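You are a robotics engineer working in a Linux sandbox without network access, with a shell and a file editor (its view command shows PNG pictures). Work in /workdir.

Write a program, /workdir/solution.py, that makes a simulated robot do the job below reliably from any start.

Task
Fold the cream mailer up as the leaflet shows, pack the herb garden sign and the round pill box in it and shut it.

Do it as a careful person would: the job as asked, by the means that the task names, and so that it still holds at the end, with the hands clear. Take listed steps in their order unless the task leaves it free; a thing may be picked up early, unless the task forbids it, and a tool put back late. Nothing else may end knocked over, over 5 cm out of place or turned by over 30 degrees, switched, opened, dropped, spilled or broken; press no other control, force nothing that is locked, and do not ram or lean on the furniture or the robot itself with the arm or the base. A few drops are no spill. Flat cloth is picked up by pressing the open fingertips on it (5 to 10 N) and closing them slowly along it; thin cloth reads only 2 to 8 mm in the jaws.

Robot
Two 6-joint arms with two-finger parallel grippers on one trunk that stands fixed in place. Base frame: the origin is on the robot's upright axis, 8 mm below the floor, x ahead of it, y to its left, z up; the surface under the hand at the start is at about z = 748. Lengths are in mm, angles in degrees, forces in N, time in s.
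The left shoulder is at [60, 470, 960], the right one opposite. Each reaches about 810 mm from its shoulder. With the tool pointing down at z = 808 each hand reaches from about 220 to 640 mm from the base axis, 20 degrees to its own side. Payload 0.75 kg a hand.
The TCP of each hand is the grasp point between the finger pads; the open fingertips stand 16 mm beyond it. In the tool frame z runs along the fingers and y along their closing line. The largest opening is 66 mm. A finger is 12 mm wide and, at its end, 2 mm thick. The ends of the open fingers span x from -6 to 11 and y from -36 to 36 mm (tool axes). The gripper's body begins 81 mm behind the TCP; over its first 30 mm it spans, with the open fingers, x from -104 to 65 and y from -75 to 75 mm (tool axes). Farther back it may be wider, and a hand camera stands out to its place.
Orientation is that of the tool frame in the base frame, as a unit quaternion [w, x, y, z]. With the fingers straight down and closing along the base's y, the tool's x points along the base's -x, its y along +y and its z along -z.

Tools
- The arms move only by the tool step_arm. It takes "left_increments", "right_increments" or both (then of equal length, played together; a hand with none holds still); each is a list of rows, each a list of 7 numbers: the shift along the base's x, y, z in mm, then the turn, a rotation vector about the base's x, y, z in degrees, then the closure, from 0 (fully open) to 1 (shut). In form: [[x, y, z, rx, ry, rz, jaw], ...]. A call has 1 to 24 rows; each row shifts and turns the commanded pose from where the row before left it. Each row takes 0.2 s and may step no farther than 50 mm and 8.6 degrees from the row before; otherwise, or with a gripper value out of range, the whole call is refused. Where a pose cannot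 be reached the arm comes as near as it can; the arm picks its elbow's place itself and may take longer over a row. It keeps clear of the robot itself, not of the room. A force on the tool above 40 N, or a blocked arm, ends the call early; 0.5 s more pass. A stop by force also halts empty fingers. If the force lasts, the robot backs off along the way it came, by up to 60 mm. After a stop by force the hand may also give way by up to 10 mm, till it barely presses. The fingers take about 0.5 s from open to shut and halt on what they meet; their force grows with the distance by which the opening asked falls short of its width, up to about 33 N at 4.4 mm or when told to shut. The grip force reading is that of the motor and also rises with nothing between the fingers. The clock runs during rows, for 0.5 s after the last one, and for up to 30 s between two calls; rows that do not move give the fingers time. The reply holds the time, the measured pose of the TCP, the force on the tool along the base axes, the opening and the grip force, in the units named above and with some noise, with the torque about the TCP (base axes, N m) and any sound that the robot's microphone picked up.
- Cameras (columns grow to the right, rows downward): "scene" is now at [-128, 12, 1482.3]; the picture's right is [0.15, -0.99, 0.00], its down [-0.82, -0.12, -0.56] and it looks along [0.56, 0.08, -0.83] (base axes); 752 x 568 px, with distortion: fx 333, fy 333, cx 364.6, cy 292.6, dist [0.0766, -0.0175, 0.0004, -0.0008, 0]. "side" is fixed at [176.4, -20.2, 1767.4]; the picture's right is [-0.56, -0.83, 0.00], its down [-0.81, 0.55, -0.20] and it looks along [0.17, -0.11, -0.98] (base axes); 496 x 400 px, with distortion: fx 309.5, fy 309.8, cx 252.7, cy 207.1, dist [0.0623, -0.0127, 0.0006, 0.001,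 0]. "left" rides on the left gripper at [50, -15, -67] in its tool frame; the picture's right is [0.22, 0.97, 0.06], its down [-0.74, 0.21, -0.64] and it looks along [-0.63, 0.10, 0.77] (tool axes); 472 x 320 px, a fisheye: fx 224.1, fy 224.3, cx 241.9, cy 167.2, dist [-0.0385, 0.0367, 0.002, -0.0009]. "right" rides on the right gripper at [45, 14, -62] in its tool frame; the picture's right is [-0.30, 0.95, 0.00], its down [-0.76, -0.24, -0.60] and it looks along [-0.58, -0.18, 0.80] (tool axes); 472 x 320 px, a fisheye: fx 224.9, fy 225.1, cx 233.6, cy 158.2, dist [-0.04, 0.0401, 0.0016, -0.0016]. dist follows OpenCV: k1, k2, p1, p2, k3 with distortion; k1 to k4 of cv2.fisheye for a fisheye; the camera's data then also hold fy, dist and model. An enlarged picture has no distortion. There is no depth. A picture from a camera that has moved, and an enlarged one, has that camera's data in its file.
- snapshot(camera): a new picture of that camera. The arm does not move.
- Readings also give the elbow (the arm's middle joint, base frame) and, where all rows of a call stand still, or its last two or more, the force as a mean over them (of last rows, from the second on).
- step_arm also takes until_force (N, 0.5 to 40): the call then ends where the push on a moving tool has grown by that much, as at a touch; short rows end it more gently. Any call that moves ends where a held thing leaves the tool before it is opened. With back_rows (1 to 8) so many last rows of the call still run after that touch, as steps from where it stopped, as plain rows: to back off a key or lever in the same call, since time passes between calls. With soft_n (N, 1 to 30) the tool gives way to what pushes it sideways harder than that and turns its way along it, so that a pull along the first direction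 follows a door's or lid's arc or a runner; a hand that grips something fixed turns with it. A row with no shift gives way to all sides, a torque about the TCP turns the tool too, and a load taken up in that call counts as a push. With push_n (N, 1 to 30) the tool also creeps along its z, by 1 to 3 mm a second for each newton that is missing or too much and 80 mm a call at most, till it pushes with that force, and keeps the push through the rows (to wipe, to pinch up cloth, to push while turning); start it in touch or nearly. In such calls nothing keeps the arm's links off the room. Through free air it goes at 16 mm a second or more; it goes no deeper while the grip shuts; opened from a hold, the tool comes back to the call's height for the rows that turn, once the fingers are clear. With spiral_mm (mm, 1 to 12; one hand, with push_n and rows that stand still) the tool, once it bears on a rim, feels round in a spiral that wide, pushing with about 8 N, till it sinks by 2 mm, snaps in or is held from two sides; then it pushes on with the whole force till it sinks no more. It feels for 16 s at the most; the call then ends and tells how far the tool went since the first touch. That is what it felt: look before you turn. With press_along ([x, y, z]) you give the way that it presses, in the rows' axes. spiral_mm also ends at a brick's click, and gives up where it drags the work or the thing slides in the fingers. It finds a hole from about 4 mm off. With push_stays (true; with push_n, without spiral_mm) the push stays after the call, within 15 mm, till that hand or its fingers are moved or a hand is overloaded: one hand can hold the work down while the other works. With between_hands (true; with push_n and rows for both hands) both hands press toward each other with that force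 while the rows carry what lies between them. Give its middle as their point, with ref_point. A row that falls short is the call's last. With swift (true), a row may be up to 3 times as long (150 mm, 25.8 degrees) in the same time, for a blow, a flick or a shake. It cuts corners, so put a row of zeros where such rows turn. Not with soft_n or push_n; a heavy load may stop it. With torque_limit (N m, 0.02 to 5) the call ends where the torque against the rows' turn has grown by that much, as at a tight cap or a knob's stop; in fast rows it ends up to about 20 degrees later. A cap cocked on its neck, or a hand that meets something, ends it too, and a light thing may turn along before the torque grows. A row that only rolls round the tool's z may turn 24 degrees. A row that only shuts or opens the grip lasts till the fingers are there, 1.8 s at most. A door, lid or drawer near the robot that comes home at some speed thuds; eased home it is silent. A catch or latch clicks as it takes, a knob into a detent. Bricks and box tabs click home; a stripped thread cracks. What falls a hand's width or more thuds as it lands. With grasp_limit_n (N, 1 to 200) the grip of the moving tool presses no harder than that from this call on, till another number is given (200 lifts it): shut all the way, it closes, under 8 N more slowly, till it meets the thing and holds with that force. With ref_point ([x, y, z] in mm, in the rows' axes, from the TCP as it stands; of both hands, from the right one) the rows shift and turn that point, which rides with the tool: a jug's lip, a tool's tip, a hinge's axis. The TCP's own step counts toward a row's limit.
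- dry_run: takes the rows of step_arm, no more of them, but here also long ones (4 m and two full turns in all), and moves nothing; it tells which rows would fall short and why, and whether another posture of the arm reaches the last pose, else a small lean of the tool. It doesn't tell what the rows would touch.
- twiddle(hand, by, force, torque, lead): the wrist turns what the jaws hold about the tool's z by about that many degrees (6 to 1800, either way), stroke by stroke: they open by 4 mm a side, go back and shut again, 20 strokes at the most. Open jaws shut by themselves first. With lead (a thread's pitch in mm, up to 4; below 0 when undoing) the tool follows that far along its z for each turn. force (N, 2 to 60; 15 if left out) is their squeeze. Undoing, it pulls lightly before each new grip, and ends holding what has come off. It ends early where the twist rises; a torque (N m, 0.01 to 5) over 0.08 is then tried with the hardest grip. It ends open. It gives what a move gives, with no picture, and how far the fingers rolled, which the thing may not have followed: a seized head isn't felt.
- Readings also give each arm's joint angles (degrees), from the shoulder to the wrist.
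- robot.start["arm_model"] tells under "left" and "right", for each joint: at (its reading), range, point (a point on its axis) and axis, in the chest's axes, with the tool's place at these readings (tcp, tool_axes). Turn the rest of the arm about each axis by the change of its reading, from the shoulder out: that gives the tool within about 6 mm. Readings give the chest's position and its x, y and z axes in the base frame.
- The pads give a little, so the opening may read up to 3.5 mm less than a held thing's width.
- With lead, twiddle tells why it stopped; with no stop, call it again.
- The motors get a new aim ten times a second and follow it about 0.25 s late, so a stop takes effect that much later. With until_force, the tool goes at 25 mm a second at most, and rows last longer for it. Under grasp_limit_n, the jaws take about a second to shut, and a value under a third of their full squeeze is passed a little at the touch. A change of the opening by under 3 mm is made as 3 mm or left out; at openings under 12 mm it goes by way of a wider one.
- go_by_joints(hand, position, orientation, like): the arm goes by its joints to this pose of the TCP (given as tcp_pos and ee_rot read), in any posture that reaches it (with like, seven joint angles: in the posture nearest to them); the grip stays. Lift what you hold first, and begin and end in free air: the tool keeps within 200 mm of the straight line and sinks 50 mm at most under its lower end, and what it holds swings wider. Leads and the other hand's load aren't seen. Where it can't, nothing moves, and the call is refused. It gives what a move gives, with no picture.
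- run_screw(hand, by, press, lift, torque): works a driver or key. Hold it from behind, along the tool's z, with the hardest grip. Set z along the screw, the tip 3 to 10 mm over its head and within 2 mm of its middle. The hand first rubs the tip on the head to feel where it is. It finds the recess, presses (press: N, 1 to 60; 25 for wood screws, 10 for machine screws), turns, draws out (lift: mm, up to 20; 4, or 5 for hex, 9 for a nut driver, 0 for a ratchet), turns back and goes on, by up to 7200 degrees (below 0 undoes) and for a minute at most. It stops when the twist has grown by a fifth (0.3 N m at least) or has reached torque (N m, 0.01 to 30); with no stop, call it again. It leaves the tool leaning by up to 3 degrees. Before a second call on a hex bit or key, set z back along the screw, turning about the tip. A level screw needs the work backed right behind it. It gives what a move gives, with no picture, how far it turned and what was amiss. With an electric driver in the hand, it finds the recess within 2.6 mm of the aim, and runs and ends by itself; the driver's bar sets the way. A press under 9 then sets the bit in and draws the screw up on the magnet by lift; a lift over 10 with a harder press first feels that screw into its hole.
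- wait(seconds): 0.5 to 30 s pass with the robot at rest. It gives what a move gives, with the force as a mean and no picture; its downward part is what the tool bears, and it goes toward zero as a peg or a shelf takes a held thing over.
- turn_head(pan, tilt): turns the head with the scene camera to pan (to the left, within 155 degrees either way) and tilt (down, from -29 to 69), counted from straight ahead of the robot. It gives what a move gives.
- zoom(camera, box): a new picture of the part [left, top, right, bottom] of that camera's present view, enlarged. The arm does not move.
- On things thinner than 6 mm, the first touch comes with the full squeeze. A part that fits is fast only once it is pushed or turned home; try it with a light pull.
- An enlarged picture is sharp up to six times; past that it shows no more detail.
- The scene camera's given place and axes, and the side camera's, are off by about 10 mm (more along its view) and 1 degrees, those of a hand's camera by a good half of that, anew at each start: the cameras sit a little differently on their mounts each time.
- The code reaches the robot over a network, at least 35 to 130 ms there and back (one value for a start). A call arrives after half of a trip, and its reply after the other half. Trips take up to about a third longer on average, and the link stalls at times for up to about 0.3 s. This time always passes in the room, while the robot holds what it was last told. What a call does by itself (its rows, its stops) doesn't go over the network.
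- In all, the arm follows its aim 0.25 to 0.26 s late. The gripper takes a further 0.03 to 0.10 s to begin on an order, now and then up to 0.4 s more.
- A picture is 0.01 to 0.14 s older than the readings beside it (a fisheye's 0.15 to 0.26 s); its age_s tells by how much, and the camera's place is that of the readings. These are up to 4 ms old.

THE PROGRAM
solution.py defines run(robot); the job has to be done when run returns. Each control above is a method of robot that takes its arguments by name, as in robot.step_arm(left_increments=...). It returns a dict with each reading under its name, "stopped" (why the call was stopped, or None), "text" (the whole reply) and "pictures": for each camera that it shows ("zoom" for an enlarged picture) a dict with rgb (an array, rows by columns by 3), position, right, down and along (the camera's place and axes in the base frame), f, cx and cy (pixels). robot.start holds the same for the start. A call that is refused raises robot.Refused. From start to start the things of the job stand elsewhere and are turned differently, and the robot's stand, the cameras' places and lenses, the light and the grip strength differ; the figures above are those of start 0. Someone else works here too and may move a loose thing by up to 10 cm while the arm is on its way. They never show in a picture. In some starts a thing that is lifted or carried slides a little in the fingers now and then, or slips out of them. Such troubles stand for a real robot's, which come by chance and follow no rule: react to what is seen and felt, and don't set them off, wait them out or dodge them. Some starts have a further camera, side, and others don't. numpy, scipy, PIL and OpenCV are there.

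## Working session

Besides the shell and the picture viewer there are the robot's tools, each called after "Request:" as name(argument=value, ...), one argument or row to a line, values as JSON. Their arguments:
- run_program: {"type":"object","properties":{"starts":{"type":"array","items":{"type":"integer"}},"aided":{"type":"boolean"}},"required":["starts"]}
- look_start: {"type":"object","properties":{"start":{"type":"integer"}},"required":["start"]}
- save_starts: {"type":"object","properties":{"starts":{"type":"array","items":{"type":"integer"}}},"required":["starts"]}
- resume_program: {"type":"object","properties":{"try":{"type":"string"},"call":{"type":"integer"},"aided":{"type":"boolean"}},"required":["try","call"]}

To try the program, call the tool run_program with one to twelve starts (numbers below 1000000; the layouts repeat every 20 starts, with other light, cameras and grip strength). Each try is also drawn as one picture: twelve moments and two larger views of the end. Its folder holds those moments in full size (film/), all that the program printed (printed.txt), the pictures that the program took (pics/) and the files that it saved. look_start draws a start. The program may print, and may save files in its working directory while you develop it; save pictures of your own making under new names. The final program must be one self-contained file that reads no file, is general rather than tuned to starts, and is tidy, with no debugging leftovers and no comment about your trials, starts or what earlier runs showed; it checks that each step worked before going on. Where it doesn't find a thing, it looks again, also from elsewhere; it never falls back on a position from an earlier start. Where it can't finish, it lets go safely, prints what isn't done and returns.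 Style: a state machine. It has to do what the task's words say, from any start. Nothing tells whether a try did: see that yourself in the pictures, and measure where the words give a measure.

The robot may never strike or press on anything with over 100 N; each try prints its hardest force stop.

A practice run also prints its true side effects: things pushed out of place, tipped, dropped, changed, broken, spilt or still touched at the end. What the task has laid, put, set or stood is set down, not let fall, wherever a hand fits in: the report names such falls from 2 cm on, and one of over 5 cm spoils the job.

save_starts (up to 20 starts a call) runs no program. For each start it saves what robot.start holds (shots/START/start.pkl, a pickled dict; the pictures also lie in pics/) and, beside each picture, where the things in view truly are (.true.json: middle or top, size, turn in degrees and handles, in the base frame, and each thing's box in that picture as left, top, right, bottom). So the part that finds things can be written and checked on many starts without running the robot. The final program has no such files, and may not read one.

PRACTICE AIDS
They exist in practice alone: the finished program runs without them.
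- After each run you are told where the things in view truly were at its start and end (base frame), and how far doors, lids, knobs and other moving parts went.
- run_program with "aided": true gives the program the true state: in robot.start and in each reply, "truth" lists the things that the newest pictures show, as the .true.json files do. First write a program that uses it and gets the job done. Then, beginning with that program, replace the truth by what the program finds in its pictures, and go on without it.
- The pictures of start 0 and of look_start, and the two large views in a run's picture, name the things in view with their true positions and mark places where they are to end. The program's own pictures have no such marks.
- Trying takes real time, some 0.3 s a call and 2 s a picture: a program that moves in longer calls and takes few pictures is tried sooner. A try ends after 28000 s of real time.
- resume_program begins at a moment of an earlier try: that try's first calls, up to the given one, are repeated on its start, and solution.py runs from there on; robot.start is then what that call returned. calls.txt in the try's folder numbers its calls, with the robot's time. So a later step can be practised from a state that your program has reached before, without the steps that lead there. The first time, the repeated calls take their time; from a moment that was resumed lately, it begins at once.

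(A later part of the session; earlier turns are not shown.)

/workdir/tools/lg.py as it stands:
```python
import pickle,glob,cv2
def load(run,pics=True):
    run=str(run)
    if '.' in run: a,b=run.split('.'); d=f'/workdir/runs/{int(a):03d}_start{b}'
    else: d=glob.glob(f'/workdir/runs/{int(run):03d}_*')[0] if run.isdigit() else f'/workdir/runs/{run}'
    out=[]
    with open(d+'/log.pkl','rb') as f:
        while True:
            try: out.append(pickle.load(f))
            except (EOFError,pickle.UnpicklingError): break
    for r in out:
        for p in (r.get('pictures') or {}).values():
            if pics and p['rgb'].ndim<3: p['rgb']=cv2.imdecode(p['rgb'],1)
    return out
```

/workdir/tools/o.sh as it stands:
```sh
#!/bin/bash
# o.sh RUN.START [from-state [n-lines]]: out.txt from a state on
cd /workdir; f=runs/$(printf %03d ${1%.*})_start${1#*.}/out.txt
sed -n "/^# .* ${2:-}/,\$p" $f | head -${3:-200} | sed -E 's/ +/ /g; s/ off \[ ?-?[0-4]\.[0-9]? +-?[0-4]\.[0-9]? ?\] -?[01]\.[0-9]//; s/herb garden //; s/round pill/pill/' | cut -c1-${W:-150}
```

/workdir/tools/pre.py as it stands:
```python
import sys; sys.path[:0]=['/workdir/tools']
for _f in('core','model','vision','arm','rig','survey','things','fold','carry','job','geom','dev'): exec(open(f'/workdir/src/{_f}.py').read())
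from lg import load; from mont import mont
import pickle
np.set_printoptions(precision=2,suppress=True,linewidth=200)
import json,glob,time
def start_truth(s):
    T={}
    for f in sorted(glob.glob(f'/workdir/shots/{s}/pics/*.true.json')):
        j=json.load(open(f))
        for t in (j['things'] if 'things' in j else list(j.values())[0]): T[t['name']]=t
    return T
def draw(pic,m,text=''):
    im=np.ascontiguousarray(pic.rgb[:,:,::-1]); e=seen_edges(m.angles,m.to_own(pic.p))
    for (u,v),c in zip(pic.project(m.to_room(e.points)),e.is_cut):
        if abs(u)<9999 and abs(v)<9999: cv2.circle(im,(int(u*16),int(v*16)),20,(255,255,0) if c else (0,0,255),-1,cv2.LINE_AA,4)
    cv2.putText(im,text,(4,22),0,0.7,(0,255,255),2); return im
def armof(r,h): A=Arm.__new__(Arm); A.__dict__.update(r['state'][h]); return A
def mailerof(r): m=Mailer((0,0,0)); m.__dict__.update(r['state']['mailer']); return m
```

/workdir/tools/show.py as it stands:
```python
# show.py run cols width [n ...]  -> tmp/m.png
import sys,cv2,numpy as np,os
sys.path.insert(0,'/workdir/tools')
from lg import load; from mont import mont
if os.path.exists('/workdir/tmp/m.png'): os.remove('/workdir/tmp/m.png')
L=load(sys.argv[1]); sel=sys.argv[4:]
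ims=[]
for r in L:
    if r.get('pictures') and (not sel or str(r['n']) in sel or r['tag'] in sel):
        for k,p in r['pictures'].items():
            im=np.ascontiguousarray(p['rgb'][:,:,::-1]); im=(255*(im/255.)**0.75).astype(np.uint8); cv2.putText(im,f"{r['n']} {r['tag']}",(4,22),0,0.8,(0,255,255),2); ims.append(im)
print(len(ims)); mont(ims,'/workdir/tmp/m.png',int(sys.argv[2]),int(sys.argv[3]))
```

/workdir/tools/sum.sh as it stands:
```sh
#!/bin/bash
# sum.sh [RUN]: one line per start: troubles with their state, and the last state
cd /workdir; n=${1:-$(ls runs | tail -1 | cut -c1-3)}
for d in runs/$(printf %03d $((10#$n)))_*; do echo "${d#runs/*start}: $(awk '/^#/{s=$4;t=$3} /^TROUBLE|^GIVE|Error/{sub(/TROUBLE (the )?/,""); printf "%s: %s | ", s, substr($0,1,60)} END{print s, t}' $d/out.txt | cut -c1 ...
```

Request:
run_program(
  starts=[2,3,7,8,14,19],
  aided=true,
)

```text
start 2: the program ran to its end; ended at 657 s after 410 calls; force stops 0; side effects: none; picture: runs/059_start2/film.png
truly, at the start (base frame, mm): cream mailer middle [334.0, -67.0, 738.0], turned -89.0 degrees; herb garden sign middle [341.0, 222.0, 745.0], turned 158.0 degrees; cream mailer inside top [338.0, -67.0, 740.0], turned -89.0 degrees; round pill box middle [309.0, -355.0, 745.0], turned -82.0 degrees; cream mailer right back ear middle [419.0, -174.0, 738.0], turned to 0.0 degrees (shut 90.0, open 0.0); cream mailer right inner wall middle [337.0, -253.0, 738.0], turned to 0.0 degrees (shut 90.0, open 0.0); cream mailer right wall top middle [337.0, -220.0, 738.0], turned to 0.0 degrees (shut 90.0, open 0.0); cream mailer left wall top middle [331.0, 86.0, 738.0], turned to 0.0 degrees (shut 90.0, open 0.0); cream mailer left outer wall middle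 [332.0, 52.0, 738.0], turned to -0.0 degrees (shut 90.0, open 0.0); cream mailer right outer wall middle [336.0, -186.0, 738.0], turned to -0.0 degrees (shut 90.0, open 0.0); cream mailer left inner wall middle [331.0, 119.0, 738.0], turned to 0.0 degrees (shut 90.0, open 0.0); cream mailer left back ear middle [415.0, 43.0, 738.0], turned to 0.0 degrees (shut 90.0, open 0.0); cream mailer right lid wing middle [504.0, -163.0, 738.0], turned to 0.0 degrees (shut 90.0, open 0.0); cream mailer left front ear middle [249.0, 40.0, 738.0], turned to -0.0 degrees (shut 90.0, open 0.0); cream mailer right front ear middle [253.0, -177.0, 738.0], turned to -0.0 degrees (shut 90.0, open 0.0); cream mailer back wall middle [419.0, -65.0, 738.0], turned to -0.0 degrees (shut 90.0, open 0.0)
truly, at the end (base frame, mm): cream mailer middle [398.0, -24.0, 738.0], turned -89.0 degrees; herb garden sign middle [400.0, 8.0, 748.0], turned -1.0 degrees; cream mailer inside top [402.0, -24.0, 740.0], turned -89.0 degrees; round pill box middle [400.0, -55.0, 748.0], turned -1.0 degrees; cream mailer left wall top middle [397.0, 62.0, 800.0], turned to 80.7 degrees (shut 90.0, open 0.0); cream mailer right wall top middle [400.0, -109.0, 799.0], turned to 92.7 degrees (shut 90.0, open 0.0); cream mailer right outer wall middle [400.0, -112.0, 769.0], turned to 89.6 degrees (shut 90.0, open 0.0); cream mailer left outer wall middle [397.0, 65.0, 769.0], turned to 89.6 degrees (shut 90.0, open 0.0); cream mailer right front ear middle [369.0, -109.0, 768.0], turned to 89.5 degrees (shut 90.0, open 0.0); cream mailer left front ear middle [366.0, 61.0, 768.0], turned to 89.5 degrees (shut 90.0, open 0.0); cream mailer left inner wall middle [397.0, 58.0, 771.0], turned to 98.5 degrees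 (shut 90.0, open 0.0); cream mailer right inner wall middle [400.0, -105.0, 769.0], turned to 86.6 degrees (shut 90.0, open 0.0); cream mailer right lid wing middle [401.0, -100.0, 775.0], turned to 90.8 degrees (shut 90.0, open 0.0); cream mailer left lid wing middle [398.0, 53.0, 775.0], turned to 91.6 degrees (shut 90.0, open 0.0); cream mailer left back ear middle [426.0, 62.0, 767.0], turned to 89.5 degrees (shut 90.0, open 0.0); cream mailer right back ear middle [430.0, -108.0, 767.0], turned to 89.5 degrees (shut 90.0, open 0.0)
truly, parts that move: cream mailer right back ear turns from 90 (shut) to 0 (open) degrees: 0 at the start, -10.1 to 169.6 on the way, 89.5 at the end; cream mailer right inner wall turns from 90 (shut) to 0 (open) degrees: 0 at the start, -0.1 to 110.1 on the way, 86.6 at the end; cream mailer right wall top turns from 90 (shut) to 0 (open) degrees: 0 at the start, -0.2 to 97.4 on the way, 92.7 at the end; cream mailer left wall top turns from 90 (shut) to 0 (open) degrees: 0 at the start, -0.3 to 98.1 on the way, 80.7 at the end; cream mailer left outer wall turns from 90 (shut) to 0 (open) degrees: -0 at the start, -3.2 to 90.5 on the way, 89.6 at the end; cream mailer right outer wall turns from 90 (shut) to 0 (open) degrees: -0 at the start, -0 to 93.5 on the way, 89.6 at the end; cream mailer left inner wall turns from 90 (shut) to 0 (open) degrees: 0 at the start, 0 to 110.5 on the way, 98.5 at the end; cream mailer left back ear turns from 90 (shut) to 0 (open) degrees: 0 at the start, -10.1 to 172 on the way, 89.5 at the end

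start 3: the program ran to its end; ended at 688 s after 421 calls; force stops 0; side effects: none; picture: runs/059_start3/film.png
truly, at the start (base frame, mm): cream mailer middle [374.0, 68.0, 744.0], turned -78.0 degrees; herb garden sign middle [464.0, -240.0, 751.0], turned -119.0 degrees; cream mailer inside top [378.0, 69.0, 745.0], turned -78.0 degrees; round pill box middle [532.0, 322.0, 751.0], turned 115.0 degrees; cream mailer right front ear middle [316.0, -56.0, 744.0], turned to -0.0 degrees (shut 90.0, open 0.0); cream mailer right inner wall middle [413.0, -114.0, 744.0], turned to 0.0 degrees (shut 90.0, open 0.0); cream mailer right wall top middle [406.0, -82.0, 744.0], turned to 0.0 degrees (shut 90.0, open 0.0); cream mailer right outer wall middle [399.0, -49.0, 744.0], turned to -0.0 degrees (shut 90.0, open 0.0); cream mailer left inner wall middle [335.0, 250.0, 744.0], turned to 0.0 degrees (shut 90.0, open 0.0); cream mailer left back ear middle [433.0, 191.0, 744.0], turned to 0.0 degrees (shut 90.0, open 0.0); cream mailer front wall middle [292.0, 50.0, 744.0], turned to 0.0 degrees (shut 90.0, open 0.0); cream mailer right back ear middle [478.0, -21.0, 744.0], turned to 0.0 degrees (shut 90.0, open 0.0); cream mailer left wall top middle [342.0, 217.0, 744.0], turned to 0.0 degrees (shut 90.0, open 0.0); cream mailer left outer wall middle [349.0, 184.0, 744.0], turned to -0.0 degrees (shut 90.0, open 0.0); cream mailer left lid wing middle [518.0, 200.0, 744.0], turned to 0.0 degrees (shut 90.0, open 0.0); cream mailer back wall middle [457.0, 85.0, 744.0], turned to -0.0 degrees (shut 90.0, open 0.0)
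truly, at the end (base frame, mm): cream mailer middle [405.0, -28.0, 744.0], turned -90.0 degrees; herb garden sign middle [408.0, -61.0, 754.0], turned 2.0 degrees; round pill box middle [409.0, 3.0, 754.0], turned 35.0 degrees; cream mailer right wall top middle [405.0, -114.0, 805.0], turned to 86.8 degrees (shut 90.0, open 0.0); cream mailer left wall top middle [404.0, 57.0, 805.0], turned to 79.9 degrees (shut 90.0, open 0.0); cream mailer right outer wall middle [405.0, -117.0, 774.0], turned to 89.6 degrees (shut 90.0, open 0.0); cream mailer right front ear middle [375.0, -114.0, 773.0], turned to 89.5 degrees (shut 90.0, open 0.0); cream mailer right inner wall middle [405.0, -110.0, 775.0], turned to 92.6 degrees (shut 90.0, open 0.0); cream mailer right lid wing middle [406.0, -105.0, 780.0], turned to 90.7 degrees (shut 90.0, open 0.0); cream mailer right back ear middle [435.0, -113.0, 772.0], turned to 89.5 degrees (shut 90.0, open 0.0); cream mailer left outer wall middle [404.0, 60.0, 774.0], turned to 89.6 degrees (shut 90.0, open 0.0); cream mailer left front ear middle [373.0, 56.0, 773.0], turned to 89.5 degrees (shut 90.0, open 0.0); cream mailer left inner wall middle [404.0, 53.0, 776.0], turned to 99.3 degrees (shut 90.0, open 0.0); cream mailer left lid wing middle [405.0, 48.0, 780.0], turned to 91.2 degrees (shut 90.0, open 0.0); cream mailer left back ear middle [434.0, 57.0, 772.0], turned to 89.5 degrees (shut 90.0, open 0.0); cream mailer lid middle [405.0, -28.0, 802.0], turned to 91.3 degrees (shut 90.0, open 0.0)
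truly, parts that move: cream mailer right front ear turns from 90 (shut) to 0 (open) degrees: -0 at the start, -7 to 166.7 on the way, 89.5 at the end; cream mailer right inner wall turns from 90 (shut) to 0 (open) degrees: 0 at the start, 0 to 105.9 on the way, 92.6 at the end; cream mailer right wall top turns from 90 (shut) to 0 (open) degrees: 0 at the start, 0 to 98.9 on the way, 86.8 at the end; cream mailer right outer wall turns from 90 (shut) to 0 (open) degrees: -0 at the start, -0.7 to 94.3 on the way, 89.6 at the end; cream mailer left inner wall turns from 90 (shut) to 0 (open) degrees: 0 at the start, 0 to 109.9 on the way, 99.3 at the end; cream mailer left back ear turns from 90 (shut) to 0 (open) degrees: 0 at the start, -10.5 to 171.3 on the way, 89.5 at the end; cream mailer front wall turns from 90 (shut) to 0 (open) degrees: 0 at the start, 0 to 141.7 on the way, 89.2 at the end; cream mailer right back ear turns from 90 (shut) to 0 (open) degrees: 0 at the start, -10.5 to 168.3 on the way, 89.5 at the end

start 7: the program ran to its end; ended at 659 s after 420 calls; force stops 0; side effects: none; picture: runs/059_start7/film.png
truly, at the start (base frame, mm): cream mailer middle [231.0, -102.0, 739.0], turned -90.0 degrees; herb garden sign middle [241.0, -360.0, 745.0], turned 136.0 degrees; cream mailer inside top [235.0, -102.0, 740.0], turned -90.0 degrees; round pill box middle [318.0, 206.0, 746.0], turned 26.0 degrees; cream mailer left back ear middle [314.0, 6.0, 739.0], turned to 0.0 degrees (shut 90.0, open 0.0); cream mailer left outer wall middle [231.0, 17.0, 739.0], turned to -0.0 degrees (shut 90.0, open 0.0); cream mailer right lid wing middle [399.0, -201.0, 739.0], turned to 0.0 degrees (shut 90.0, open 0.0);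 cream mailer right back ear middle [315.0, -211.0, 739.0], turned to 0.0 degrees (shut 90.0, open 0.0); cream mailer left wall top middle [231.0, 50.0, 739.0], turned to 0.0 degrees (shut 90.0, open 0.0); cream mailer right inner wall middle [232.0, -289.0, 739.0], turned to 0.0 degrees (shut 90.0, open 0.0); cream mailer back wall middle [316.0, -102.0, 739.0], turned to -0.0 degrees (shut 90.0, open 0.0); cream mailer left inner wall middle [231.0, 84.0, 739.0], turned to 0.0 degrees (shut 90.0, open 0.0); cream mailer left lid wing middle [399.0, -3.0, 739.0], turned to 0.0 degrees (shut 90.0, open 0.0); cream mailer right wall top middle [232.0, -255.0, 739.0], turned to 0.0 degrees (shut 90.0, open 0.0); cream mailer left front ear middle [148.0, 6.0, 739.0], turned to -0.0 degrees (shut 90.0, open 0.0); cream mailer lid middle [399.0, -102.0, 739.0], turned to -0.0 degrees (shut 90.0, open 0.0)
truly, at the end (base frame, mm): cream mailer middle [389.0, -29.0, 739.0], turned -92.0 degrees; herb garden sign middle [393.0, -63.0, 748.0], turned -2.0 degrees; cream mailer inside top [393.0, -29.0, 740.0], turned -92.0 degrees; round pill box middle [393.0, 2.0, 749.0], turned -57.0 degrees; cream mailer right wall top middle [386.0, -114.0, 800.0], turned to 86.9 degrees (shut 90.0, open 0.0); cream mailer left wall top middle [391.0, 56.0, 800.0], turned to 86.0 degrees (shut 90.0, open 0.0); cream mailer right outer wall middle [386.0, -118.0, 770.0], turned to 89.6 degrees (shut 90.0, open 0.0); cream mailer right front ear middle [356.0, -113.0, 768.0], turned to 89.5 degrees (shut 90.0, open 0.0); cream mailer right inner wall middle [387.0, -111.0, 770.0], turned to 92.5 degrees (shut 90.0, open 0.0); cream mailer right lid wing middle [388.0, -106.0, 775.0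], turned to 91.2 degrees (shut 90.0, open 0.0); cream mailer right back ear middle [416.0, -115.0, 768.0], turned to 89.5 degrees (shut 90.0, open 0.0); cream mailer left outer wall middle [391.0, 59.0, 770.0], turned to 89.6 degrees (shut 90.0, open 0.0); cream mailer left front ear middle [360.0, 57.0, 768.0], turned to 89.5 degrees (shut 90.0, open 0.0); cream mailer left inner wall middle [391.0, 52.0, 771.0], turned to 93.3 degrees (shut 90.0, open 0.0); cream mailer left lid wing middle [392.0, 48.0, 775.0], turned to 89.7 degrees (shut 90.0, open 0.0); cream mailer left back ear middle [421.0, 55.0, 768.0], turned to 89.5 degrees (shut 90.0, open 0.0)
truly, parts that move: cream mailer left back ear turns from 90 (shut) to 0 (open) degrees: 0 at the start, -9.4 to 170.5 on the way, 89.5 at the end; cream mailer left outer wall turns from 90 (shut) to 0 (open) degrees: -0 at the start, -0.8 to 90.4 on the way, 89.6 at the end; cream mailer right lid wing turns from 90 (shut) to 0 (open) degrees: 0 at the start, -1.6 to 172 on the way, 91.2 at the end; cream mailer right back ear turns from 90 (shut) to 0 (open) degrees: 0 at the start, -9.4 to 169.1 on the way, 89.5 at the end; cream mailer left wall top turns from 90 (shut) to 0 (open) degrees: 0 at the start, -0.3 to 98.2 on the way, 86 at the end; cream mailer right inner wall turns from 90 (shut) to 0 (open) degrees: 0 at the start, 0 to 109.4 on the way, 92.5 at the end; cream mailer back wall turns from 90 (shut) to 0 (open) degrees: -0 at the start, -0 to 142.5 on the way, 91.2 at the end; cream mailer left inner wall turns from 90 (shut) to 0 (open) degrees: 0 at the start, 0 to 110.2 on the way, 93.3 at the end

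start 8: the program ran to its end; ended at 643 s after 417 calls; force stops 0; side effects: none; picture: runs/059_start8/film.png
truly, at the start (base frame, mm): cream mailer middle [330.0, 90.0, 740.0], turned -78.0 degrees; herb garden sign middle [333.0, -326.0, 747.0], turned -92.0 degrees; cream mailer inside top [334.0, 91.0, 741.0], turned -78.0 degrees; round pill box middle [467.0, 314.0, 747.0], turned 60.0 degrees; cream mailer left back ear middle [389.0, 214.0, 740.0], turned to 0.0 degrees (shut 90.0, open 0.0); cream mailer left lid wing middle [473.0, 223.0, 740.0], turned to 0.0 degrees (shut 90.0, open 0.0); cream mailer left wall top middle [298.0, 240.0, 740.0], turned to 0.0 degrees (shut 90.0, open 0.0); cream mailer left outer wall middle [305.0, 207.0, 740.0], turned to -0.0 degrees (shut 90.0, open 0.0); cream mailer left inner wall middle [291.0, 272.0, 740.0], turned to 0.0 degrees (shut 90.0, open 0.0); cream mailer back wall middle [413.0, 108.0, 740.0], turned to -0.0 degrees (shut 90.0, open 0.0); cream mailer lid middle [494.0, 126.0, 740.0], turned to -0.0 degrees (shut 90.0, open 0.0); cream mailer tuck flap middle [571.0, 142.0, 740.0], turned to -0.0 degrees (shut 90.0, open 0.0); cream mailer left front ear middle [226.0, 179.0, 740.0], turned to -0.0 degrees (shut 90.0, open 0.0); cream mailer right front ear middle [272.0, -34.0, 740.0], turned to -0.0 degrees (shut 90.0, open 0.0); cream mailer right outer wall middle [355.0, -26.0, 740.0], turned to -0.0 degrees (shut 90.0, open 0.0); cream mailer right wall top middle [363.0, -59.0, 740.0], turned to 0.0 degrees (shut 90.0, open 0.0)
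truly, at the end (base frame, mm): cream mailer middle [398.0, -29.0, 740.0], turned -87.0 degrees; herb garden sign middle [407.0, -61.0, 750.0], turned 2.0 degrees; round pill box middle [399.0, 1.0, 750.0], turned -18.0 degrees; cream mailer right wall top middle [402.0, -114.0, 801.0], turned to 83.8 degrees (shut 90.0, open 0.0); cream mailer left wall top middle [394.0, 56.0, 801.0], turned to 83.3 degrees (shut 90.0, open 0.0); cream mailer right outer wall middle [402.0, -117.0, 771.0], turned to 89.6 degrees (shut 90.0, open 0.0); cream mailer right front ear middle [371.0, -115.0, 769.0], turned to 89.5 degrees (shut 90.0, open 0.0); cream mailer right inner wall middle [402.0, -110.0, 772.0], turned to 95.5 degrees (shut 90.0, open 0.0); cream mailer right lid wing middle [402.0, -106.0, 776.0], turned to 89.6 degrees (shut 90.0, open 0.0); cream mailer left outer wall middle [394.0, 59.0, 771.0], turned to 89.6 degrees (shut 90.0, open 0.0); cream mailer right back ear middle [431.0, -113.0, 769.0], turned to 89.5 degrees (shut 90.0, open 0.0); cream mailer left front ear middle [364.0, 55.0, 769.0], turned to 89.5 degrees (shut 90.0, open 0.0); cream mailer left inner wall middle [394.0, 52.0, 772.0], turned to 96.0 degrees (shut 90.0, open 0.0); cream mailer left lid wing middle [396.0, 48.0, 776.0], turned to 89.0 degrees (shut 90.0, open 0.0); cream mailer left back ear middle [424.0, 57.0, 769.0], turned to 89.5 degrees (shut 90.0, open 0.0); cream mailer lid middle [398.0, -29.0, 799.0], turned to 91.3 degrees (shut 90.0, open 0.0)
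truly, parts that move: cream mailer left back ear turns from 90 (shut) to 0 (open) degrees: 0 at the start, -9.6 to 167.1 on the way, 89.5 at the end; cream mailer left lid wing turns from 90 (shut) to 0 (open) degrees: 0 at the start, 0 to 172 on the way, 89 at the end; cream mailer left wall top turns from 90 (shut) to 0 (open) degrees: 0 at the start, -0.3 to 98.5 on the way, 83.3 at the end; cream mailer left outer wall turns from 90 (shut) to 0 (open) degrees: -0 at the start, -0.2 to 90.4 on the way, 89.6 at the end; cream mailer left inner wall turns from 90 (shut) to 0 (open) degrees: 0 at the start, 0 to 110.1 on the way, 96 at the end; cream mailer back wall turns from 90 (shut) to 0 (open) degrees: -0 at the start, -0 to 142.5 on the way, 91.2 at the end; cream mailer lid turns from 90 (shut) to 0 (open) degrees: -0 at the start, -2.2 to 91.3 on the way, 91.3 at the end; cream mailer tuck flap turns from 90 (shut) to 0 (open) degrees: -0 at the start, -0 to 121 on the way, 88.3 at the end

start 14: the program ran to its end; ended at 350 s after 242 calls; force stops 0; side effects: none; picture: runs/059_start14/film.png
truly, at the start (base frame, mm): cream mailer middle [339.0, 142.0, 734.0], turned -93.0 degrees; herb garden sign middle [334.0, -219.0, 740.0], turned -175.0 degrees; cream mailer inside top [343.0, 142.0, 735.0], turned -93.0 degrees; round pill box middle [245.0, 439.0, 741.0], turned 33.0 degrees; cream mailer left inner wall middle [348.0, 328.0, 734.0], turned to 0.0 degrees (shut 90.0, open 0.0); cream mailer left wall top middle [347.0, 295.0, 734.0], turned to 0.0 degrees (shut 90.0, open 0.0); cream mailer left outer wall middle [345.0, 261.0, 734.0], turned to -0.0 degrees (shut 90.0, open 0.0); cream mailer right inner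 wall middle [330.0, -43.0, 734.0], turned to 0.0 degrees (shut 90.0, open 0.0); cream mailer right wall top middle [332.0, -10.0, 734.0], turned to 0.0 degrees (shut 90.0, open 0.0); cream mailer right outer wall middle [333.0, 24.0, 734.0], turned to -0.0 degrees (shut 90.0, open 0.0); cream mailer left back ear middle [427.0, 247.0, 734.0], turned to 0.0 degrees (shut 90.0, open 0.0); cream mailer right front ear middle [251.0, 38.0, 734.0], turned to -0.0 degrees (shut 90.0, open 0.0); cream mailer left front ear middle [261.0, 255.0, 734.0], turned to -0.0 degrees (shut 90.0, open 0.0); cream mailer right back ear middle [417.0, 30.0, 734.0], turned to 0.0 degrees (shut 90.0, open 0.0); cream mailer left lid wing middle [512.0, 234.0, 734.0], turned to 0.0 degrees (shut 90.0, open 0.0); cream mailer front wall middle [255.0, 147.0, 734.0], turned to 0.0 degrees (shut 90.0, open 0.0)
truly, at the end (base frame, mm): cream mailer middle [405.0, -31.0, 734.0], turned -87.0 degrees; herb garden sign middle [298.0, -413.0, 740.0], turned -175.0 degrees; cream mailer inside top [409.0, -31.0, 735.0], turned -87.0 degrees; round pill box middle [245.0, 439.0, 741.0], turned 33.0 degrees; cream mailer right inner wall middle [413.0, -217.0, 734.0], turned to 0.2 degrees (shut 90.0, open 0.0); cream mailer left inner wall middle [396.0, 155.0, 734.0], turned to 0.3 degrees (shut 90.0, open 0.0); cream mailer right wall top middle [411.0, -184.0, 734.0], turned to 0.2 degrees (shut 90.0, open 0.0); cream mailer left wall top middle [398.0, 121.0, 734.0], turned to 0.1 degrees (shut 90.0, open 0.0); cream mailer left lid wing middle [491.0, 72.0, 842.0], turned to 0.0 degrees (shut 90.0, open 0.0); cream mailer right lid wing middle [499.0, -127.0, 842.0], turned to 0.9 degrees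 (shut 90.0, open 0.0); cream mailer right outer wall middle [410.0, -150.0, 734.0], turned to 0.0 degrees (shut 90.0, open 0.0); cream mailer left back ear middle [464.0, 80.0, 761.0], turned to -1.2 degrees (shut 90.0, open 0.0); cream mailer left outer wall middle [399.0, 88.0, 734.0], turned to 0.0 degrees (shut 90.0, open 0.0); cream mailer right back ear middle [473.0, -137.0, 761.0], turned to -1.3 degrees (shut 90.0, open 0.0); cream mailer right front ear middle [326.0, -144.0, 734.0], turned to 0.0 degrees (shut 90.0, open 0.0); cream mailer left front ear middle [317.0, 74.0, 735.0], turned to 1.2 degrees (shut 90.0, open 0.0)
truly, parts that move: cream mailer left inner wall turns from 90 (shut) to 0 (open) degrees: 0 at the start, 0 to 0.4 on the way, 0.3 at the end; cream mailer left wall top turns from 90 (shut) to 0 (open) degrees: 0 at the start, -0.2 to 0.6 on the way, 0.1 at the end; cream mailer left outer wall turns from 90 (shut) to 0 (open) degrees: -0 at the start, -0.1 to 3.5 on the way, 0 at the end; cream mailer right inner wall turns from 90 (shut) to 0 (open) degrees: 0 at the start, 0 to 0.2 on the way, 0.2 at the end; cream mailer right wall top turns from 90 (shut) to 0 (open) degrees: 0 at the start, -0.2 to 0.2 on the way, 0.2 at the end; cream mailer right outer wall turns from 90 (shut) to 0 (open) degrees: -0 at the start, -0 to -0 on the way, 0 at the end; cream mailer left back ear turns from 90 (shut) to 0 (open) degrees: 0 at the start, -9.6 to 0 on the way, -1.2 at the end; cream mailer right front ear turns from 90 (shut) to 0 (open) degrees: -0 at the start, -0 to -0 on the way, 0 at the end

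start 19: the program ran to its end; ended at 622 s after 405 calls; force stops 0; side effects: none; picture: runs/059_start19/film.png
truly, at the start (base frame, mm): cream mailer middle [261.0, -113.0, 732.0], turned -94.0 degrees; herb garden sign middle [289.0, -440.0, 738.0], turned 104.0 degrees; cream mailer inside top [265.0, -113.0, 734.0], turned -94.0 degrees; round pill box middle [362.0, 179.0, 739.0], turned -169.0 degrees; cream mailer right lid wing middle [421.0, -223.0, 732.0], turned to 0.0 degrees (shut 90.0, open 0.0); cream mailer right back ear middle [336.0, -227.0, 732.0], turned to 0.0 degrees (shut 90.0, open 0.0); cream mailer left wall top middle [271.0, 40.0, 732.0], turned to 0.0 degrees (shut 90.0, open 0.0); cream mailer left outer wall middle [269.0, 6.0, 732.0], turned to -0.0 degrees (shut 90.0, open 0.0); cream mailer left inner wall middle [273.0, 73.0, 732.0], turned to 0.0 degrees (shut 90.0, open 0.0); cream mailer right inner wall middle [248.0, -298.0, 732.0], turned to 0.0 degrees (shut 90.0, open 0.0); cream mailer left back ear middle [351.0, -10.0, 732.0], turned to 0.0 degrees (shut 90.0, open 0.0); cream mailer right wall top middle [250.0, -265.0, 732.0], turned to 0.0 degrees (shut 90.0, open 0.0); cream mailer left front ear middle [185.0, 1.0, 732.0], turned to -0.0 degrees (shut 90.0, open 0.0); cream mailer right outer wall middle [253.0, -231.0, 732.0], turned to -0.0 degrees (shut 90.0, open 0.0); cream mailer back wall middle [345.0, -118.0, 732.0], turned to -0.0 degrees (shut 90.0, open 0.0); cream mailer left lid wing middle [435.0, -25.0, 732.0], turned to 0.0 degrees (shut 90.0, open 0.0)
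truly, at the end (base frame, mm): cream mailer middle [394.0, -27.0, 732.0], turned -90.0 degrees; herb garden sign middle [398.0, -60.0, 741.0], turned -180.0 degrees; cream mailer inside top [398.0, -27.0, 734.0], turned -90.0 degrees; round pill box middle [399.0, 3.0, 742.0], turned 90.0 degrees; cream mailer right wall top middle [394.0, -113.0, 793.0], turned to 92.8 degrees (shut 90.0, open 0.0); cream mailer left wall top middle [395.0, 58.0, 794.0], turned to 80.5 degrees (shut 90.0, open 0.0); cream mailer right outer wall middle [394.0, -116.0, 763.0], turned to 89.6 degrees (shut 90.0, open 0.0); cream mailer right front ear middle [363.0, -112.0, 762.0], turned to 89.5 degrees (shut 90.0, open 0.0); cream mailer right inner wall middle [394.0, -109.0, 763.0], turned to 86.6 degrees (shut 90.0, open 0.0); cream mailer right lid wing middle [395.0, -104.0, 768.0], turned to 90.3 degrees (shut 90.0, open 0.0); cream mailer left outer wall middle [395.0, 61.0, 763.0], turned to 89.6 degrees (shut 90.0, open 0.0); cream mailer right back ear middle [423.0, -113.0, 761.0], turned to 89.5 degrees (shut 90.0, open 0.0); cream mailer left front ear middle [364.0, 58.0, 762.0], turned to 89.5 degrees (shut 90.0, open 0.0); cream mailer left inner wall middle [395.0, 54.0, 764.0], turned to 98.8 degrees (shut 90.0, open 0.0); cream mailer left lid wing middle [395.0, 49.0, 768.0], turned to 92.2 degrees (shut 90.0, open 0.0); cream mailer left back ear middle [424.0, 57.0, 761.0], turned to 89.5 degrees (shut 90.0, open 0.0)
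truly, parts that move: cream mailer right lid wing turns from 90 (shut) to 0 (open) degrees: 0 at the start, -0.6 to 172 on the way, 90.3 at the end; cream mailer right back ear turns from 90 (shut) to 0 (open) degrees: 0 at the start, -10.3 to 166.6 on the way, 89.5 at the end; cream mailer left wall top turns from 90 (shut) to 0 (open) degrees: 0 at the start, -0.3 to 99.1 on the way, 80.5 at the end; cream mailer left outer wall turns from 90 (shut) to 0 (open) degrees: -0 at the start, -2.2 to 90.4 on the way, 89.6 at the end; cream mailer left inner wall turns from 90 (shut) to 0 (open) degrees: 0 at the start, 0 to 109.8 on the way, 98.8 at the end; cream mailer right inner wall turns from 90 (shut) to 0 (open) degrees: 0 at the start, 0 to 108.8 on the way, 86.6 at the end; cream mailer left back ear turns from 90 (shut) to 0 (open) degrees: 0 at the start, -10.4 to 166 on the way, 89.5 at the end; cream mailer right wall top turns from 90 (shut) to 0 (open) degrees: 0 at the start, 0 to 94 on the way, 92.8 at the end
```

```bash
cd /workdir && cp -r src old/src059 && tools/sum.sh 59; for s in 2 3 7 8 14 19; do echo "== $s"; grep -h -E "TROUBLE|CRASH|GIVE|!!" runs/059_start$s/out.txt | grep -v "heard" | cut -c1-170 | head -12; done; tools/o.sh 59.14 front_wall 60
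```

```text
14: front_wall: crease of the front panel stands at only 3 degrees | front_wall: crease of the front panel stands at only 0 degrees | front_wall: crease of the front panel stands at only -0 degrees | front_wall: crease of the front panel stands at only 0 degrees | front_wall: GIVE UP | front_wall t=306
19: done t=622
2: done t=656
3: done t=688
7: done t=659
8: done t=643
== 2
== 3
== 7
== 8
== 14
TROUBLE the crease of the front panel stands at only 3 degrees
TROUBLE the crease of the front panel stands at only 0 degrees
TROUBLE the crease of the front panel stands at only -0 degrees
TROUBLE the crease of the front panel stands at only 0 degrees
GIVE UP
== 19
# 122 t=183 front_wall
 look 123 0.67 [356.3 -8.3] -15 off [ 7.4 -1.8] 0.3 front=3
 look 127 0.68 [356.3 -8.3] -15 off [ 7.4 -1.8] 0.3 
 130 l miss [ 3.5 11.1 -1.1] F [-4.4 3.6 10.4] w 0.0
 look 135 0.68 [385.7 -20.5] -7 off [ 6.8 -3.7] 0.3 
 look 143 0.70 [392.9 -24.5] -2 off [ 6.3 -4.2] 0.2 
 look 144 0.69 [392.9 -24.5] -2 off [ 6.2 -4.3] 0.2 front=3
 150 r miss [ 21.6 -14. -8.7] F [-7.2 -2.2 -3.9] w 66.0
 == 151 lift off [11.2 -4.1] 2.2 back=71
 look 154 0.49 [397.3 -24.2] -0 off [ 6.7 -4.8] 0.2 front=3/0
TROUBLE the crease of the front panel stands at only 3 degrees
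 == 155 trouble off [ 6.7 -4.8] 0.2 
# 162 t=242 front_wall
 look 163 0.67 [398.4 -25.4] 0 off [ 6.6 -4.6] -0.2 front=3
 look 167 0.69 [398.4 -25.4] 0 off [ 6.6 -4.6] -0.2 
 look 168 0.68 [398.4 -25.4] 0 off [ 6.6 -4.6] -0.2 front=3
 174 r miss [ 20.9 -12.4 -9. ] F [-4.8 -1.2 -5.1] w 66.0
 == 175 lift off [10.6 -4.6] 1.8 
 look 178 0.48 [401.8 -25.4] 2 off [ 7. -4.9] 0.1 front=0
TROUBLE the crease of the front panel stands at only 0 degrees
 == 179 trouble off [ 7. -4.9] 0.1 
# 186 t=274 front_wall
 look 187 0.65 [402. -25.7] 2 off [ 5.9 -4.5] -0.1 front=-1
 look 191 0.67 [402. -25.8] 2 off [ 5.8 -4.4] -0.1 
 look 192 0.65 [402.1 -25.8] 2 off [ 5.8 -4.5] -0.1 front=-1
 198 r miss [ 19.9 -13.3 -7.9] F [-5.3 -3.3 -3.7] w 66.0
 == 199 lift off [10.8 -4.6] 1.9 
 look 202 0.50 [406.4 -25.4] 4 off [ 6.2 -5.1] -0.3 front=-0
TROUBLE the crease of the front panel stands at only -0 degrees
 == 203 trouble off [ 6.2 -5.1] -0.3 
# 210 t=306 front_wall
 look 211 0.66 [407. -26.5] 5 off [ 5.6 -4.9] 0.3 front=-1
 look 215 0.67 [407.1 -26.5] 5 off [ 5.6 -5. ] 0.3 
 look 223 0.67 [395.9 -26.3] 2 off [ 6. -4.9] 0.4 
 look 224 0.68 [395.8 -26.2] 2 off [ 6.1 -4.9] 0.4 front=-0
 230 r miss [ 20.7 -12.5 -6.9] F [-4.5 -0.4 -4.2] w 65.8
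 == 231 lift off [ 8.1 -5. ] 0.4 
 look 234 0.48 [397.6 -26.4] 2 off [ 6.2 -4.9] -0.5 front=0
TROUBLE the crease of the front panel stands at only 0 degrees
 == 235 trouble off [ 6.2 -4.9] -0.5 
GIVE UP
```

```bash
cd /workdir && cat tools/tr.py; python3 tools/tr.py 59.14 145 154; python3 tools/tr.py 59.14 169 178; for s in 2 3 7 8 19; do grep -n -A14 "front_wall" runs/059_start$s/out.txt | grep -E "lift|miss|front=" | head -6; done; tools/o.sh 59.14 survey 30
```

```text
# tr.py RUN.START from to: tip positions in the mailer frame per call
exec(open('/workdir/tools/pre.py').read())
np.set_printoptions(precision=0)
a,b=(int(x) for x in sys.argv[2:4])
f=lambda v:' '.join('%.0f'%x for x in v)
for r in load(sys.argv[1],False):
    if r['call']!='step_arm' or not a<=r['n']<=b: continue
    m=r['state']['mailer']; M=turn(EZ,m['yaw'])
    for h in HANDS:
        if h+'_increments' not in r['args']: continue
        A=thaw(r['state'][h]); p,R=A.pose; t=(p+R@vec(3.5,0,16)-m['origin'])@M
        print(r['n'],h[0],'tip',f(t[:2]),'%.1f'%t[2],'miss',f(A.miss()[:3]@M),'rot',f(A.miss()[3:]),'push',f(A.push@M),'F',f(A.force@M),'w %.0f'%A.width,'r%.0f'%arm_joints(h,p,R)[1])
145 l tip -16 70 19.0 miss -1 0 1 rot 0 -0 -0 push 0 0 0 F -2 2 1 w 59 r425
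146 l tip -13 69 4.8 miss 2 -1 -1 rot -0 0 0 push 0 0 -20 F -1 1 18 w 59 r430
147 r tip -93 21 16.3 miss -2 -0 -1 rot -0 0 -0 push 0 0 0 F 0 -0 1 w 66 r476
148 r tip -85 22 4.1 miss -3 1 -1 rot -1 0 0 push 0 0 -2 F -2 -3 2 w 66 r482
149 l tip -13 69 4.7 miss 2 -1 -1 rot -0 0 0 push -8 0 -22 F 6 1 20 w 59 r430
149 r tip -81 21 4.5 miss 1 -0 -1 rot -0 0 0 push 11 -0 -2 F -14 -6 4 w 66 r483
150 r tip -46 7 35.8 miss 22 -14 -9 rot 1 1 1 push 11 0 -5 F -7 -2 -4 w 66 r488
152 l tip -13 69 4.9 miss 2 -1 -1 rot -0 -0 -0 push 0 0 -20 F -3 5 22 w 59 r430
152 r tip -93 22 32.4 miss 2 0 0 rot 0 -0 -0 push 0 0 0 F 1 3 -2 w 66 r476
153 r tip -94 23 61.8 miss 2 2 -0 rot -0 -0 0 push 0 0 0 F -1 -0 -1 w 66 r479
169 l tip -13 70 23.2 miss 2 0 5 rot -1 -0 0 push 0 0 0 F -1 2 2 w 57 r424
170 l tip -14 69 4.9 miss 1 -1 -1 rot -0 -0 0 push 0 0 -20 F -1 1 20 w 57 r428
171 r tip -93 23 17.3 miss -1 2 0 rot 0 0 -0 push 0 0 0 F -0 1 1 w 66 r477
172 r tip -90 25 4.6 miss -8 4 -1 rot -1 0 -1 push 0 0 -2 F -5 -5 6 w 66 r480
173 l tip -14 69 4.5 miss 1 -1 -1 rot -0 -0 0 push -8 0 -22 F 4 8 24 w 57 r428
173 r tip -81 23 4.8 miss 1 1 -0 rot -0 0 0 push 11 0 -2 F -14 -5 5 w 66 r482
174 r tip -47 9 35.5 miss 21 -12 -9 rot 1 1 1 push 11 0 -5 F -5 -1 -5 w 66 r488
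176 l tip -14 68 4.9 miss 1 -2 -1 rot -0 -0 -0 push 0 0 -20 F 1 -2 18 w 57 r429
176 r tip -95 24 31.3 miss 0 3 -1 rot 0 -0 -0 push 0 0 0 F 2 4 -2 w 66 r474
177 r tip -96 25 62.0 miss -0 4 -0 rot 0 -0 -1 push 0 0 0 F 1 -1 -2 w 66 r477
38-   look 114 0.59 [350.7 -19.5] -11 off [-1.8  0.2] 0.4 front=2
40-    121 l miss [7.1 8.7 0.1] F [-4.8  1.6  8.4] w 0.0
42-   look 127 0.60 [393.5 -23.5] -4 off [-1.5  0.4] 0.7 front=2
43-    131 r miss [-10.6   3.2   2. ] F [-6.5 -5.2  5.6] w 66.1
44-   == 134 lift off [0.5 0.5] 0.7 back=72 front=33
45-   look 137 0.38 [398. -23.] -2 off [-2.   0.9] 0.3 front=10/13
38-   look 119 0.69 [363.7 -12.5] -13 off [-4.7 -0.6] 0.3 front=3
40-    126 l miss [7.4 9.3 0.2] F [-4.6  3.2  8.4] w 0.0
43-   look 140 0.68 [411.  -27.1] -2 off [-5.  0.] -0.3 front=2
44-    146 r miss [ -3.2  -0.5 -10. ] F [-12.6  -0.4  -0.5] w 66.0
45-   == 147 lift off [-1.  -0.9] 1.7 front=30 back=72
46-   look 150 0.46 [416. -28.] 0 off [-5.  0.] -0.2 front=8/10
39-   look 125 0.66 [352.2 -24.6] -13 off [-5.4  0.4] 0.6 front=4
42-   look 138 0.68 [390.8 -27.8] -4 off [-4.8  0.5] -0.2 front=4
43-    144 r miss [-5.2  0.8 -8.9] F [-13.3  -1.9   0.8] w 66.0
44-   == 145 lift off [-3.8 -0.4] 0.8 back=72 front=31
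45-   look 148 0.49 [393.6 -28.7] -3 off [-4.6  0.4] -0.1 front=14/11
46-   == 154 edge off [0.3 1.7] 1.9 front=72
34-   look 114 0.62 [327.7 -12.8] -16 off [-1.5 -0.7] 0.6 front=4
36-    121 l miss [10.6 10.9 -0. ] F [-1.7  0.6  7.2] w 0.0
38-    129 l miss [ 5.9  7.3 -0.1] F [7.  0.4 6.8] w 0.0
40-   look 135 0.62 [394.8 -27.6] -2 off [-1.8 -0.5] 0.7 front=3
41-    139 r miss [-9.3  0.2 -0.2] F [ -8.3 -13.8  12.8] w 66.0
42-    141 r miss [ -5.7  -0.9 -12.9] F [-13.1  -2.2  -1.1] w 66.0
32-   look 111 0.61 [345.1 -21.5] -11 off [-0.3  1.5] -0.1 front=4
35-   look 124 0.61 [389.7 -26.6] -3 off [-0.7  0.6] 0.3 front=4
36-    128 r miss [-8.9  1.9  0.1] F [-6.1 -8.6  9.7] w 66.0
37-    130 r miss [-2.5 -1.  -8.6] F [-12.8  -0.5  -0.1] w 66.0
38-   == 131 lift off [3.3 0.8] 1.3 back=72 front=30
39-   look 134 0.46 [393.  -27.4] -2 off [-0.   1.4] 0.1 front=12/9
# 0 t=0 survey
 . 36 left [-0. 0.4 2.4]
 . 36 right [-0.1 -1. 0.6]
 . 36 calibrated [0.4 0.9 0.9 0.7 0.7 0.6 0.5 0.9 0.6 0.9 1.3 0.8 0.4 0.4 0.5 0.7 0.3 0.8 0.4 1. ] [332.5 145.3 731.6] -2.66
 look 38 0.65 [332.3 145.5] -3 off [ 6.8 -3.2] -0.4 
# 38 t=38 back_wall
 look 39 0.70 [332.3 145.5] -3 off [ 6.8 -3.2] -0.4 back=0
 . 44 pill box True 0.95 [236.9 439.8 731.6] -0.0 0.97
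 look 46 0.69 [332.3 145.5] -3 off [ 6.9 -3.2] -0.4 
 . 48 sign True 0.93 [ 327.6 -215.2 731.6] 5.06 1.01
 . 50 sign True 0.92 [ 327.6 -215.4 731.6] 5.11 1.01
 . 51 down [0.1 0.2 4.7]
 . 52 hold 46.0 46.34
 . 53 hold 46.0 46.34
 . 53 aside [ 295. -410. 731.6] 197.36
 . 54 hold 46.0 46.34
 look 61 0.69 [332.3 145.5] -3 off [ 6.9 -3.2] -0.4 
 65 l miss [13.5 16.9 -0.8] F [-3.7 8. 14.6] w 0.0
 look 70 0.75 [361.2 8.6] -14 off [ 7.4 -1.9] -0.4 
 73 l miss [ 5.9 14.3 -1.1] F [-3.1 5.5 13.6] w 0.0
 look 78 0.75 [363.2 -4.9] -16 off [ 7.6 -2. ] -0.6 
 81 l miss [ 2.5 11.7 -0.8] F [2.9 1. 8.3] w 0.0
 look 86 0.74 [359.4 -10. ] -16 off [ 7.4 -2.1] -0.4 
 look 87 0.75 [359.4 -9.9] -16 off [ 7.4 -2.2] -0.4 back=0
 == 94 lift off [ 7.4 -2.2] -0.4 back=42 lid=14 Rwing=8
 look 97 0.70 [359.5 -9.9] -16 off [ 7.4 -2.2] -0.4 back=12
 99 r miss [ 5.4 -8.2 -5.2] F [ 2.2 -2.1 -2.7] w 0.0
 == 100 under off [ 8. -1.] 1.6 back=14 Rwing=1
 101 r miss [12.8 -5.1 -1.5] F [ 6.7 2.8 -1.1] w 0.0
 == 102 up off [ 7.8 -0. ] 1.6 back=88 lid=13 tuck=4
```

```bash
cd /workdir && cat src/survey.py; python3 tools/show.py 59.14 2 700 144 151 154 175
```

```text
# ----------------------------------------------------------------------------
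# The cameras, and their calibration and the arms' against the flat blank.
# ----------------------------------------------------------------------------

WORK_PLACE = vec(350, 0, 742)
WORK_AREA = np.array([(x, y, WORK_PLACE[2]) for x in (230, 760) for y in (-540, 540)])


class Eyes:
    def __init__(self, rig):
        self.rig = rig
        rig.call("turn_head", pan=0, tilt=55)
        self.scene = Camera(rig.call("snapshot", camera="scene")["pictures"]["scene"])

    def view(self, points, margin=0.0):
        """An enlarged picture from the head that holds these points."""
        pixels = self.scene.project(np.vstack([points + margin * way for way in (EX, -EX, EY, -EY)]))
        whole = vec(*self.scene.rgb.shape[1::-1])
        half = whole / 2 * np.clip((np.ptp(pixels, axis=0) / whole).max(), 1 / 6, 1)
        middle = np.clip((pixels.min(0) + pixels.max(0)) / 2, half, whole - half)
        reply = self.rig.call("zoom", camera="scene", box=[*(middle - half).tolist(), *(middle + half).tolist()])
        picture = Picture(reply["pictures"]["zoom"])
        picture.p, picture.R = self.scene.p, self.scene.R
        return picture

    def from_hand(self, arm):
        picture = Picture(self.rig.call("snapshot", camera=arm.hand)["pictures"][arm.hand])
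        picture.p, picture.R = arm.camera_place(*arm.pose)
        return picture


# The fingertips' place and the hand's lean for each calibration picture.
CALIBRATION_POSES = (((0, -230, 150), (90, 10, 90)), ((-40, -130, 120), (90, 10, 0)), ((0, -200, 80), (90, 20, 60)),
                     ((-40, -120, 55), (60, 10, 10)), ((130, -140, 55), (120, 15, 70)), ((20, -110, 70), (90, 48, 90)),
                     ((0, -230, 55), (90, 35, 100)), ((-50, -150, 50), (60, 12, 110)), ((70, -210, 50), (90, 6, 170)),
                     ((90, -110, 50), (0, 17, 180)))
# How far off they may be: the camera's mount, the joints' zeros, the shoulder's place, the joints' flex.
ARM_SPREAD = np.repeat([6, 0.6, 3, 2, 0.6], [3, 3, 6, 3, 6])
BLANK_SPREAD = vec(30, 30, 20, 3)
Sighting = namedtuple("Sighting", "arm read statics p R")


def solve_arms(arms, mailer, sightings, mounts_known=False):
    """Fit the arms' errors and the blank's place to where the hands' cameras stood in the blank's frame."""
    place = np.r_[mailer.origin, mailer.yaw]

    def misfits(x):
        mailer.origin, (mailer.yaw,) = np.split(place + x[:4] * BLANK_SPREAD, [3])
        for arm, own in zip(arms, x[4:].reshape(2, -1)):
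            shift, spin, arm.offsets, arm.shift, flex = np.split(own * ARM_SPREAD, [3, 6, 12, 15])
            arm.flex = JOINT_FLEX_PER_NM + flex
            if not mounts_known:
                arm.mount = arm.given_mount[0] + shift, from_rotvec(spin) @ arm.given_mount[1]
        axes, rows = mailer.axes, [x]
        for seen in sightings:
            p, R = seen.arm.camera_place(*seen.arm.to_true(*seen.read, seen.statics))
            rows += [mailer.origin + axes @ (seen.p + 100 * seen.R[:, 2]) - p - 100 * R[:, 2], 3 * rotvec(axes @ seen.R @ R.T)]
        return np.concatenate(rows)

    x = np.zeros(4 + 2 * len(ARM_SPREAD))
    for _ in range(3):
        rest = misfits(x)
        slopes = np.column_stack([(misfits(x + nudge) - rest) * 100 for nudge in np.eye(len(x)) / 100])
        x = x - np.linalg.lstsq(slopes, rest, rcond=None)[0]
    return abs(misfits(x)[len(x):]).reshape(-1, 6).max(1)


def calibrate(rig, eyes, mailer):
    scene = mailer.to_own(eyes.scene.p), mailer.axes.T @ eyes.scene.R
    arms, sightings, shots = list(rig.arms.values()), [], {name: [] for name in HANDS}

    def solve(**options):
        while (misfits := solve_arms(arms, mailer, sightings, **options)).max(initial=0) > 3:
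            rig.note('drop', misfits.max())
            del sightings[np.argmax(misfits)]
        eyes.scene.p, eyes.scene.R = mailer.to_room(scene[0]), mailer.axes @ scene[1]
        for arm in arms:
            arm.aim = arm.pose
        return misfits

    for point, way in CALIBRATION_POSES:
        place = Mailer((WORK_PLACE[0], np.clip(mailer.origin[1] / 3, -40, 40), mailer.origin[2]))
        rig.move({name: [Hand(rig, place, name).at(point, lean(*way), OPEN)] * 2 for name in HANDS}, 40)
        for arm in arms:
            picture = eyes.from_hand(arm)
            shots[arm.hand].append(picture)
            if fit_camera(picture, mailer) > 60:
                sightings.append(Sighting(arm, arm.read, arm_statics(arm.hand, *arm.read), mailer.to_own(picture.p), mailer.axes.T @ picture.R))
        solve()
    for arm in arms:
        steady = Picture({**shots[arm.hand][0].data, "rgb": np.percentile([shot.rgb for shot in shots[arm.hand]], 85, axis=0)})
        steady.p, steady.R = arm.mount
        if fit_fingers(steady) < 24 or sum(seen.arm is arm for seen in sightings) < 7:
            raise Trouble("the %s hand's camera does not see enough to calibrate the arm" % arm.hand)
        rig.note(arm.hand, steady.p - arm.mount[0])
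        arm.mount = steady.p, steady.R
    rig.note('calibrated', solve(mounts_known=True), mailer.origin, mailer.yaw)
4
```

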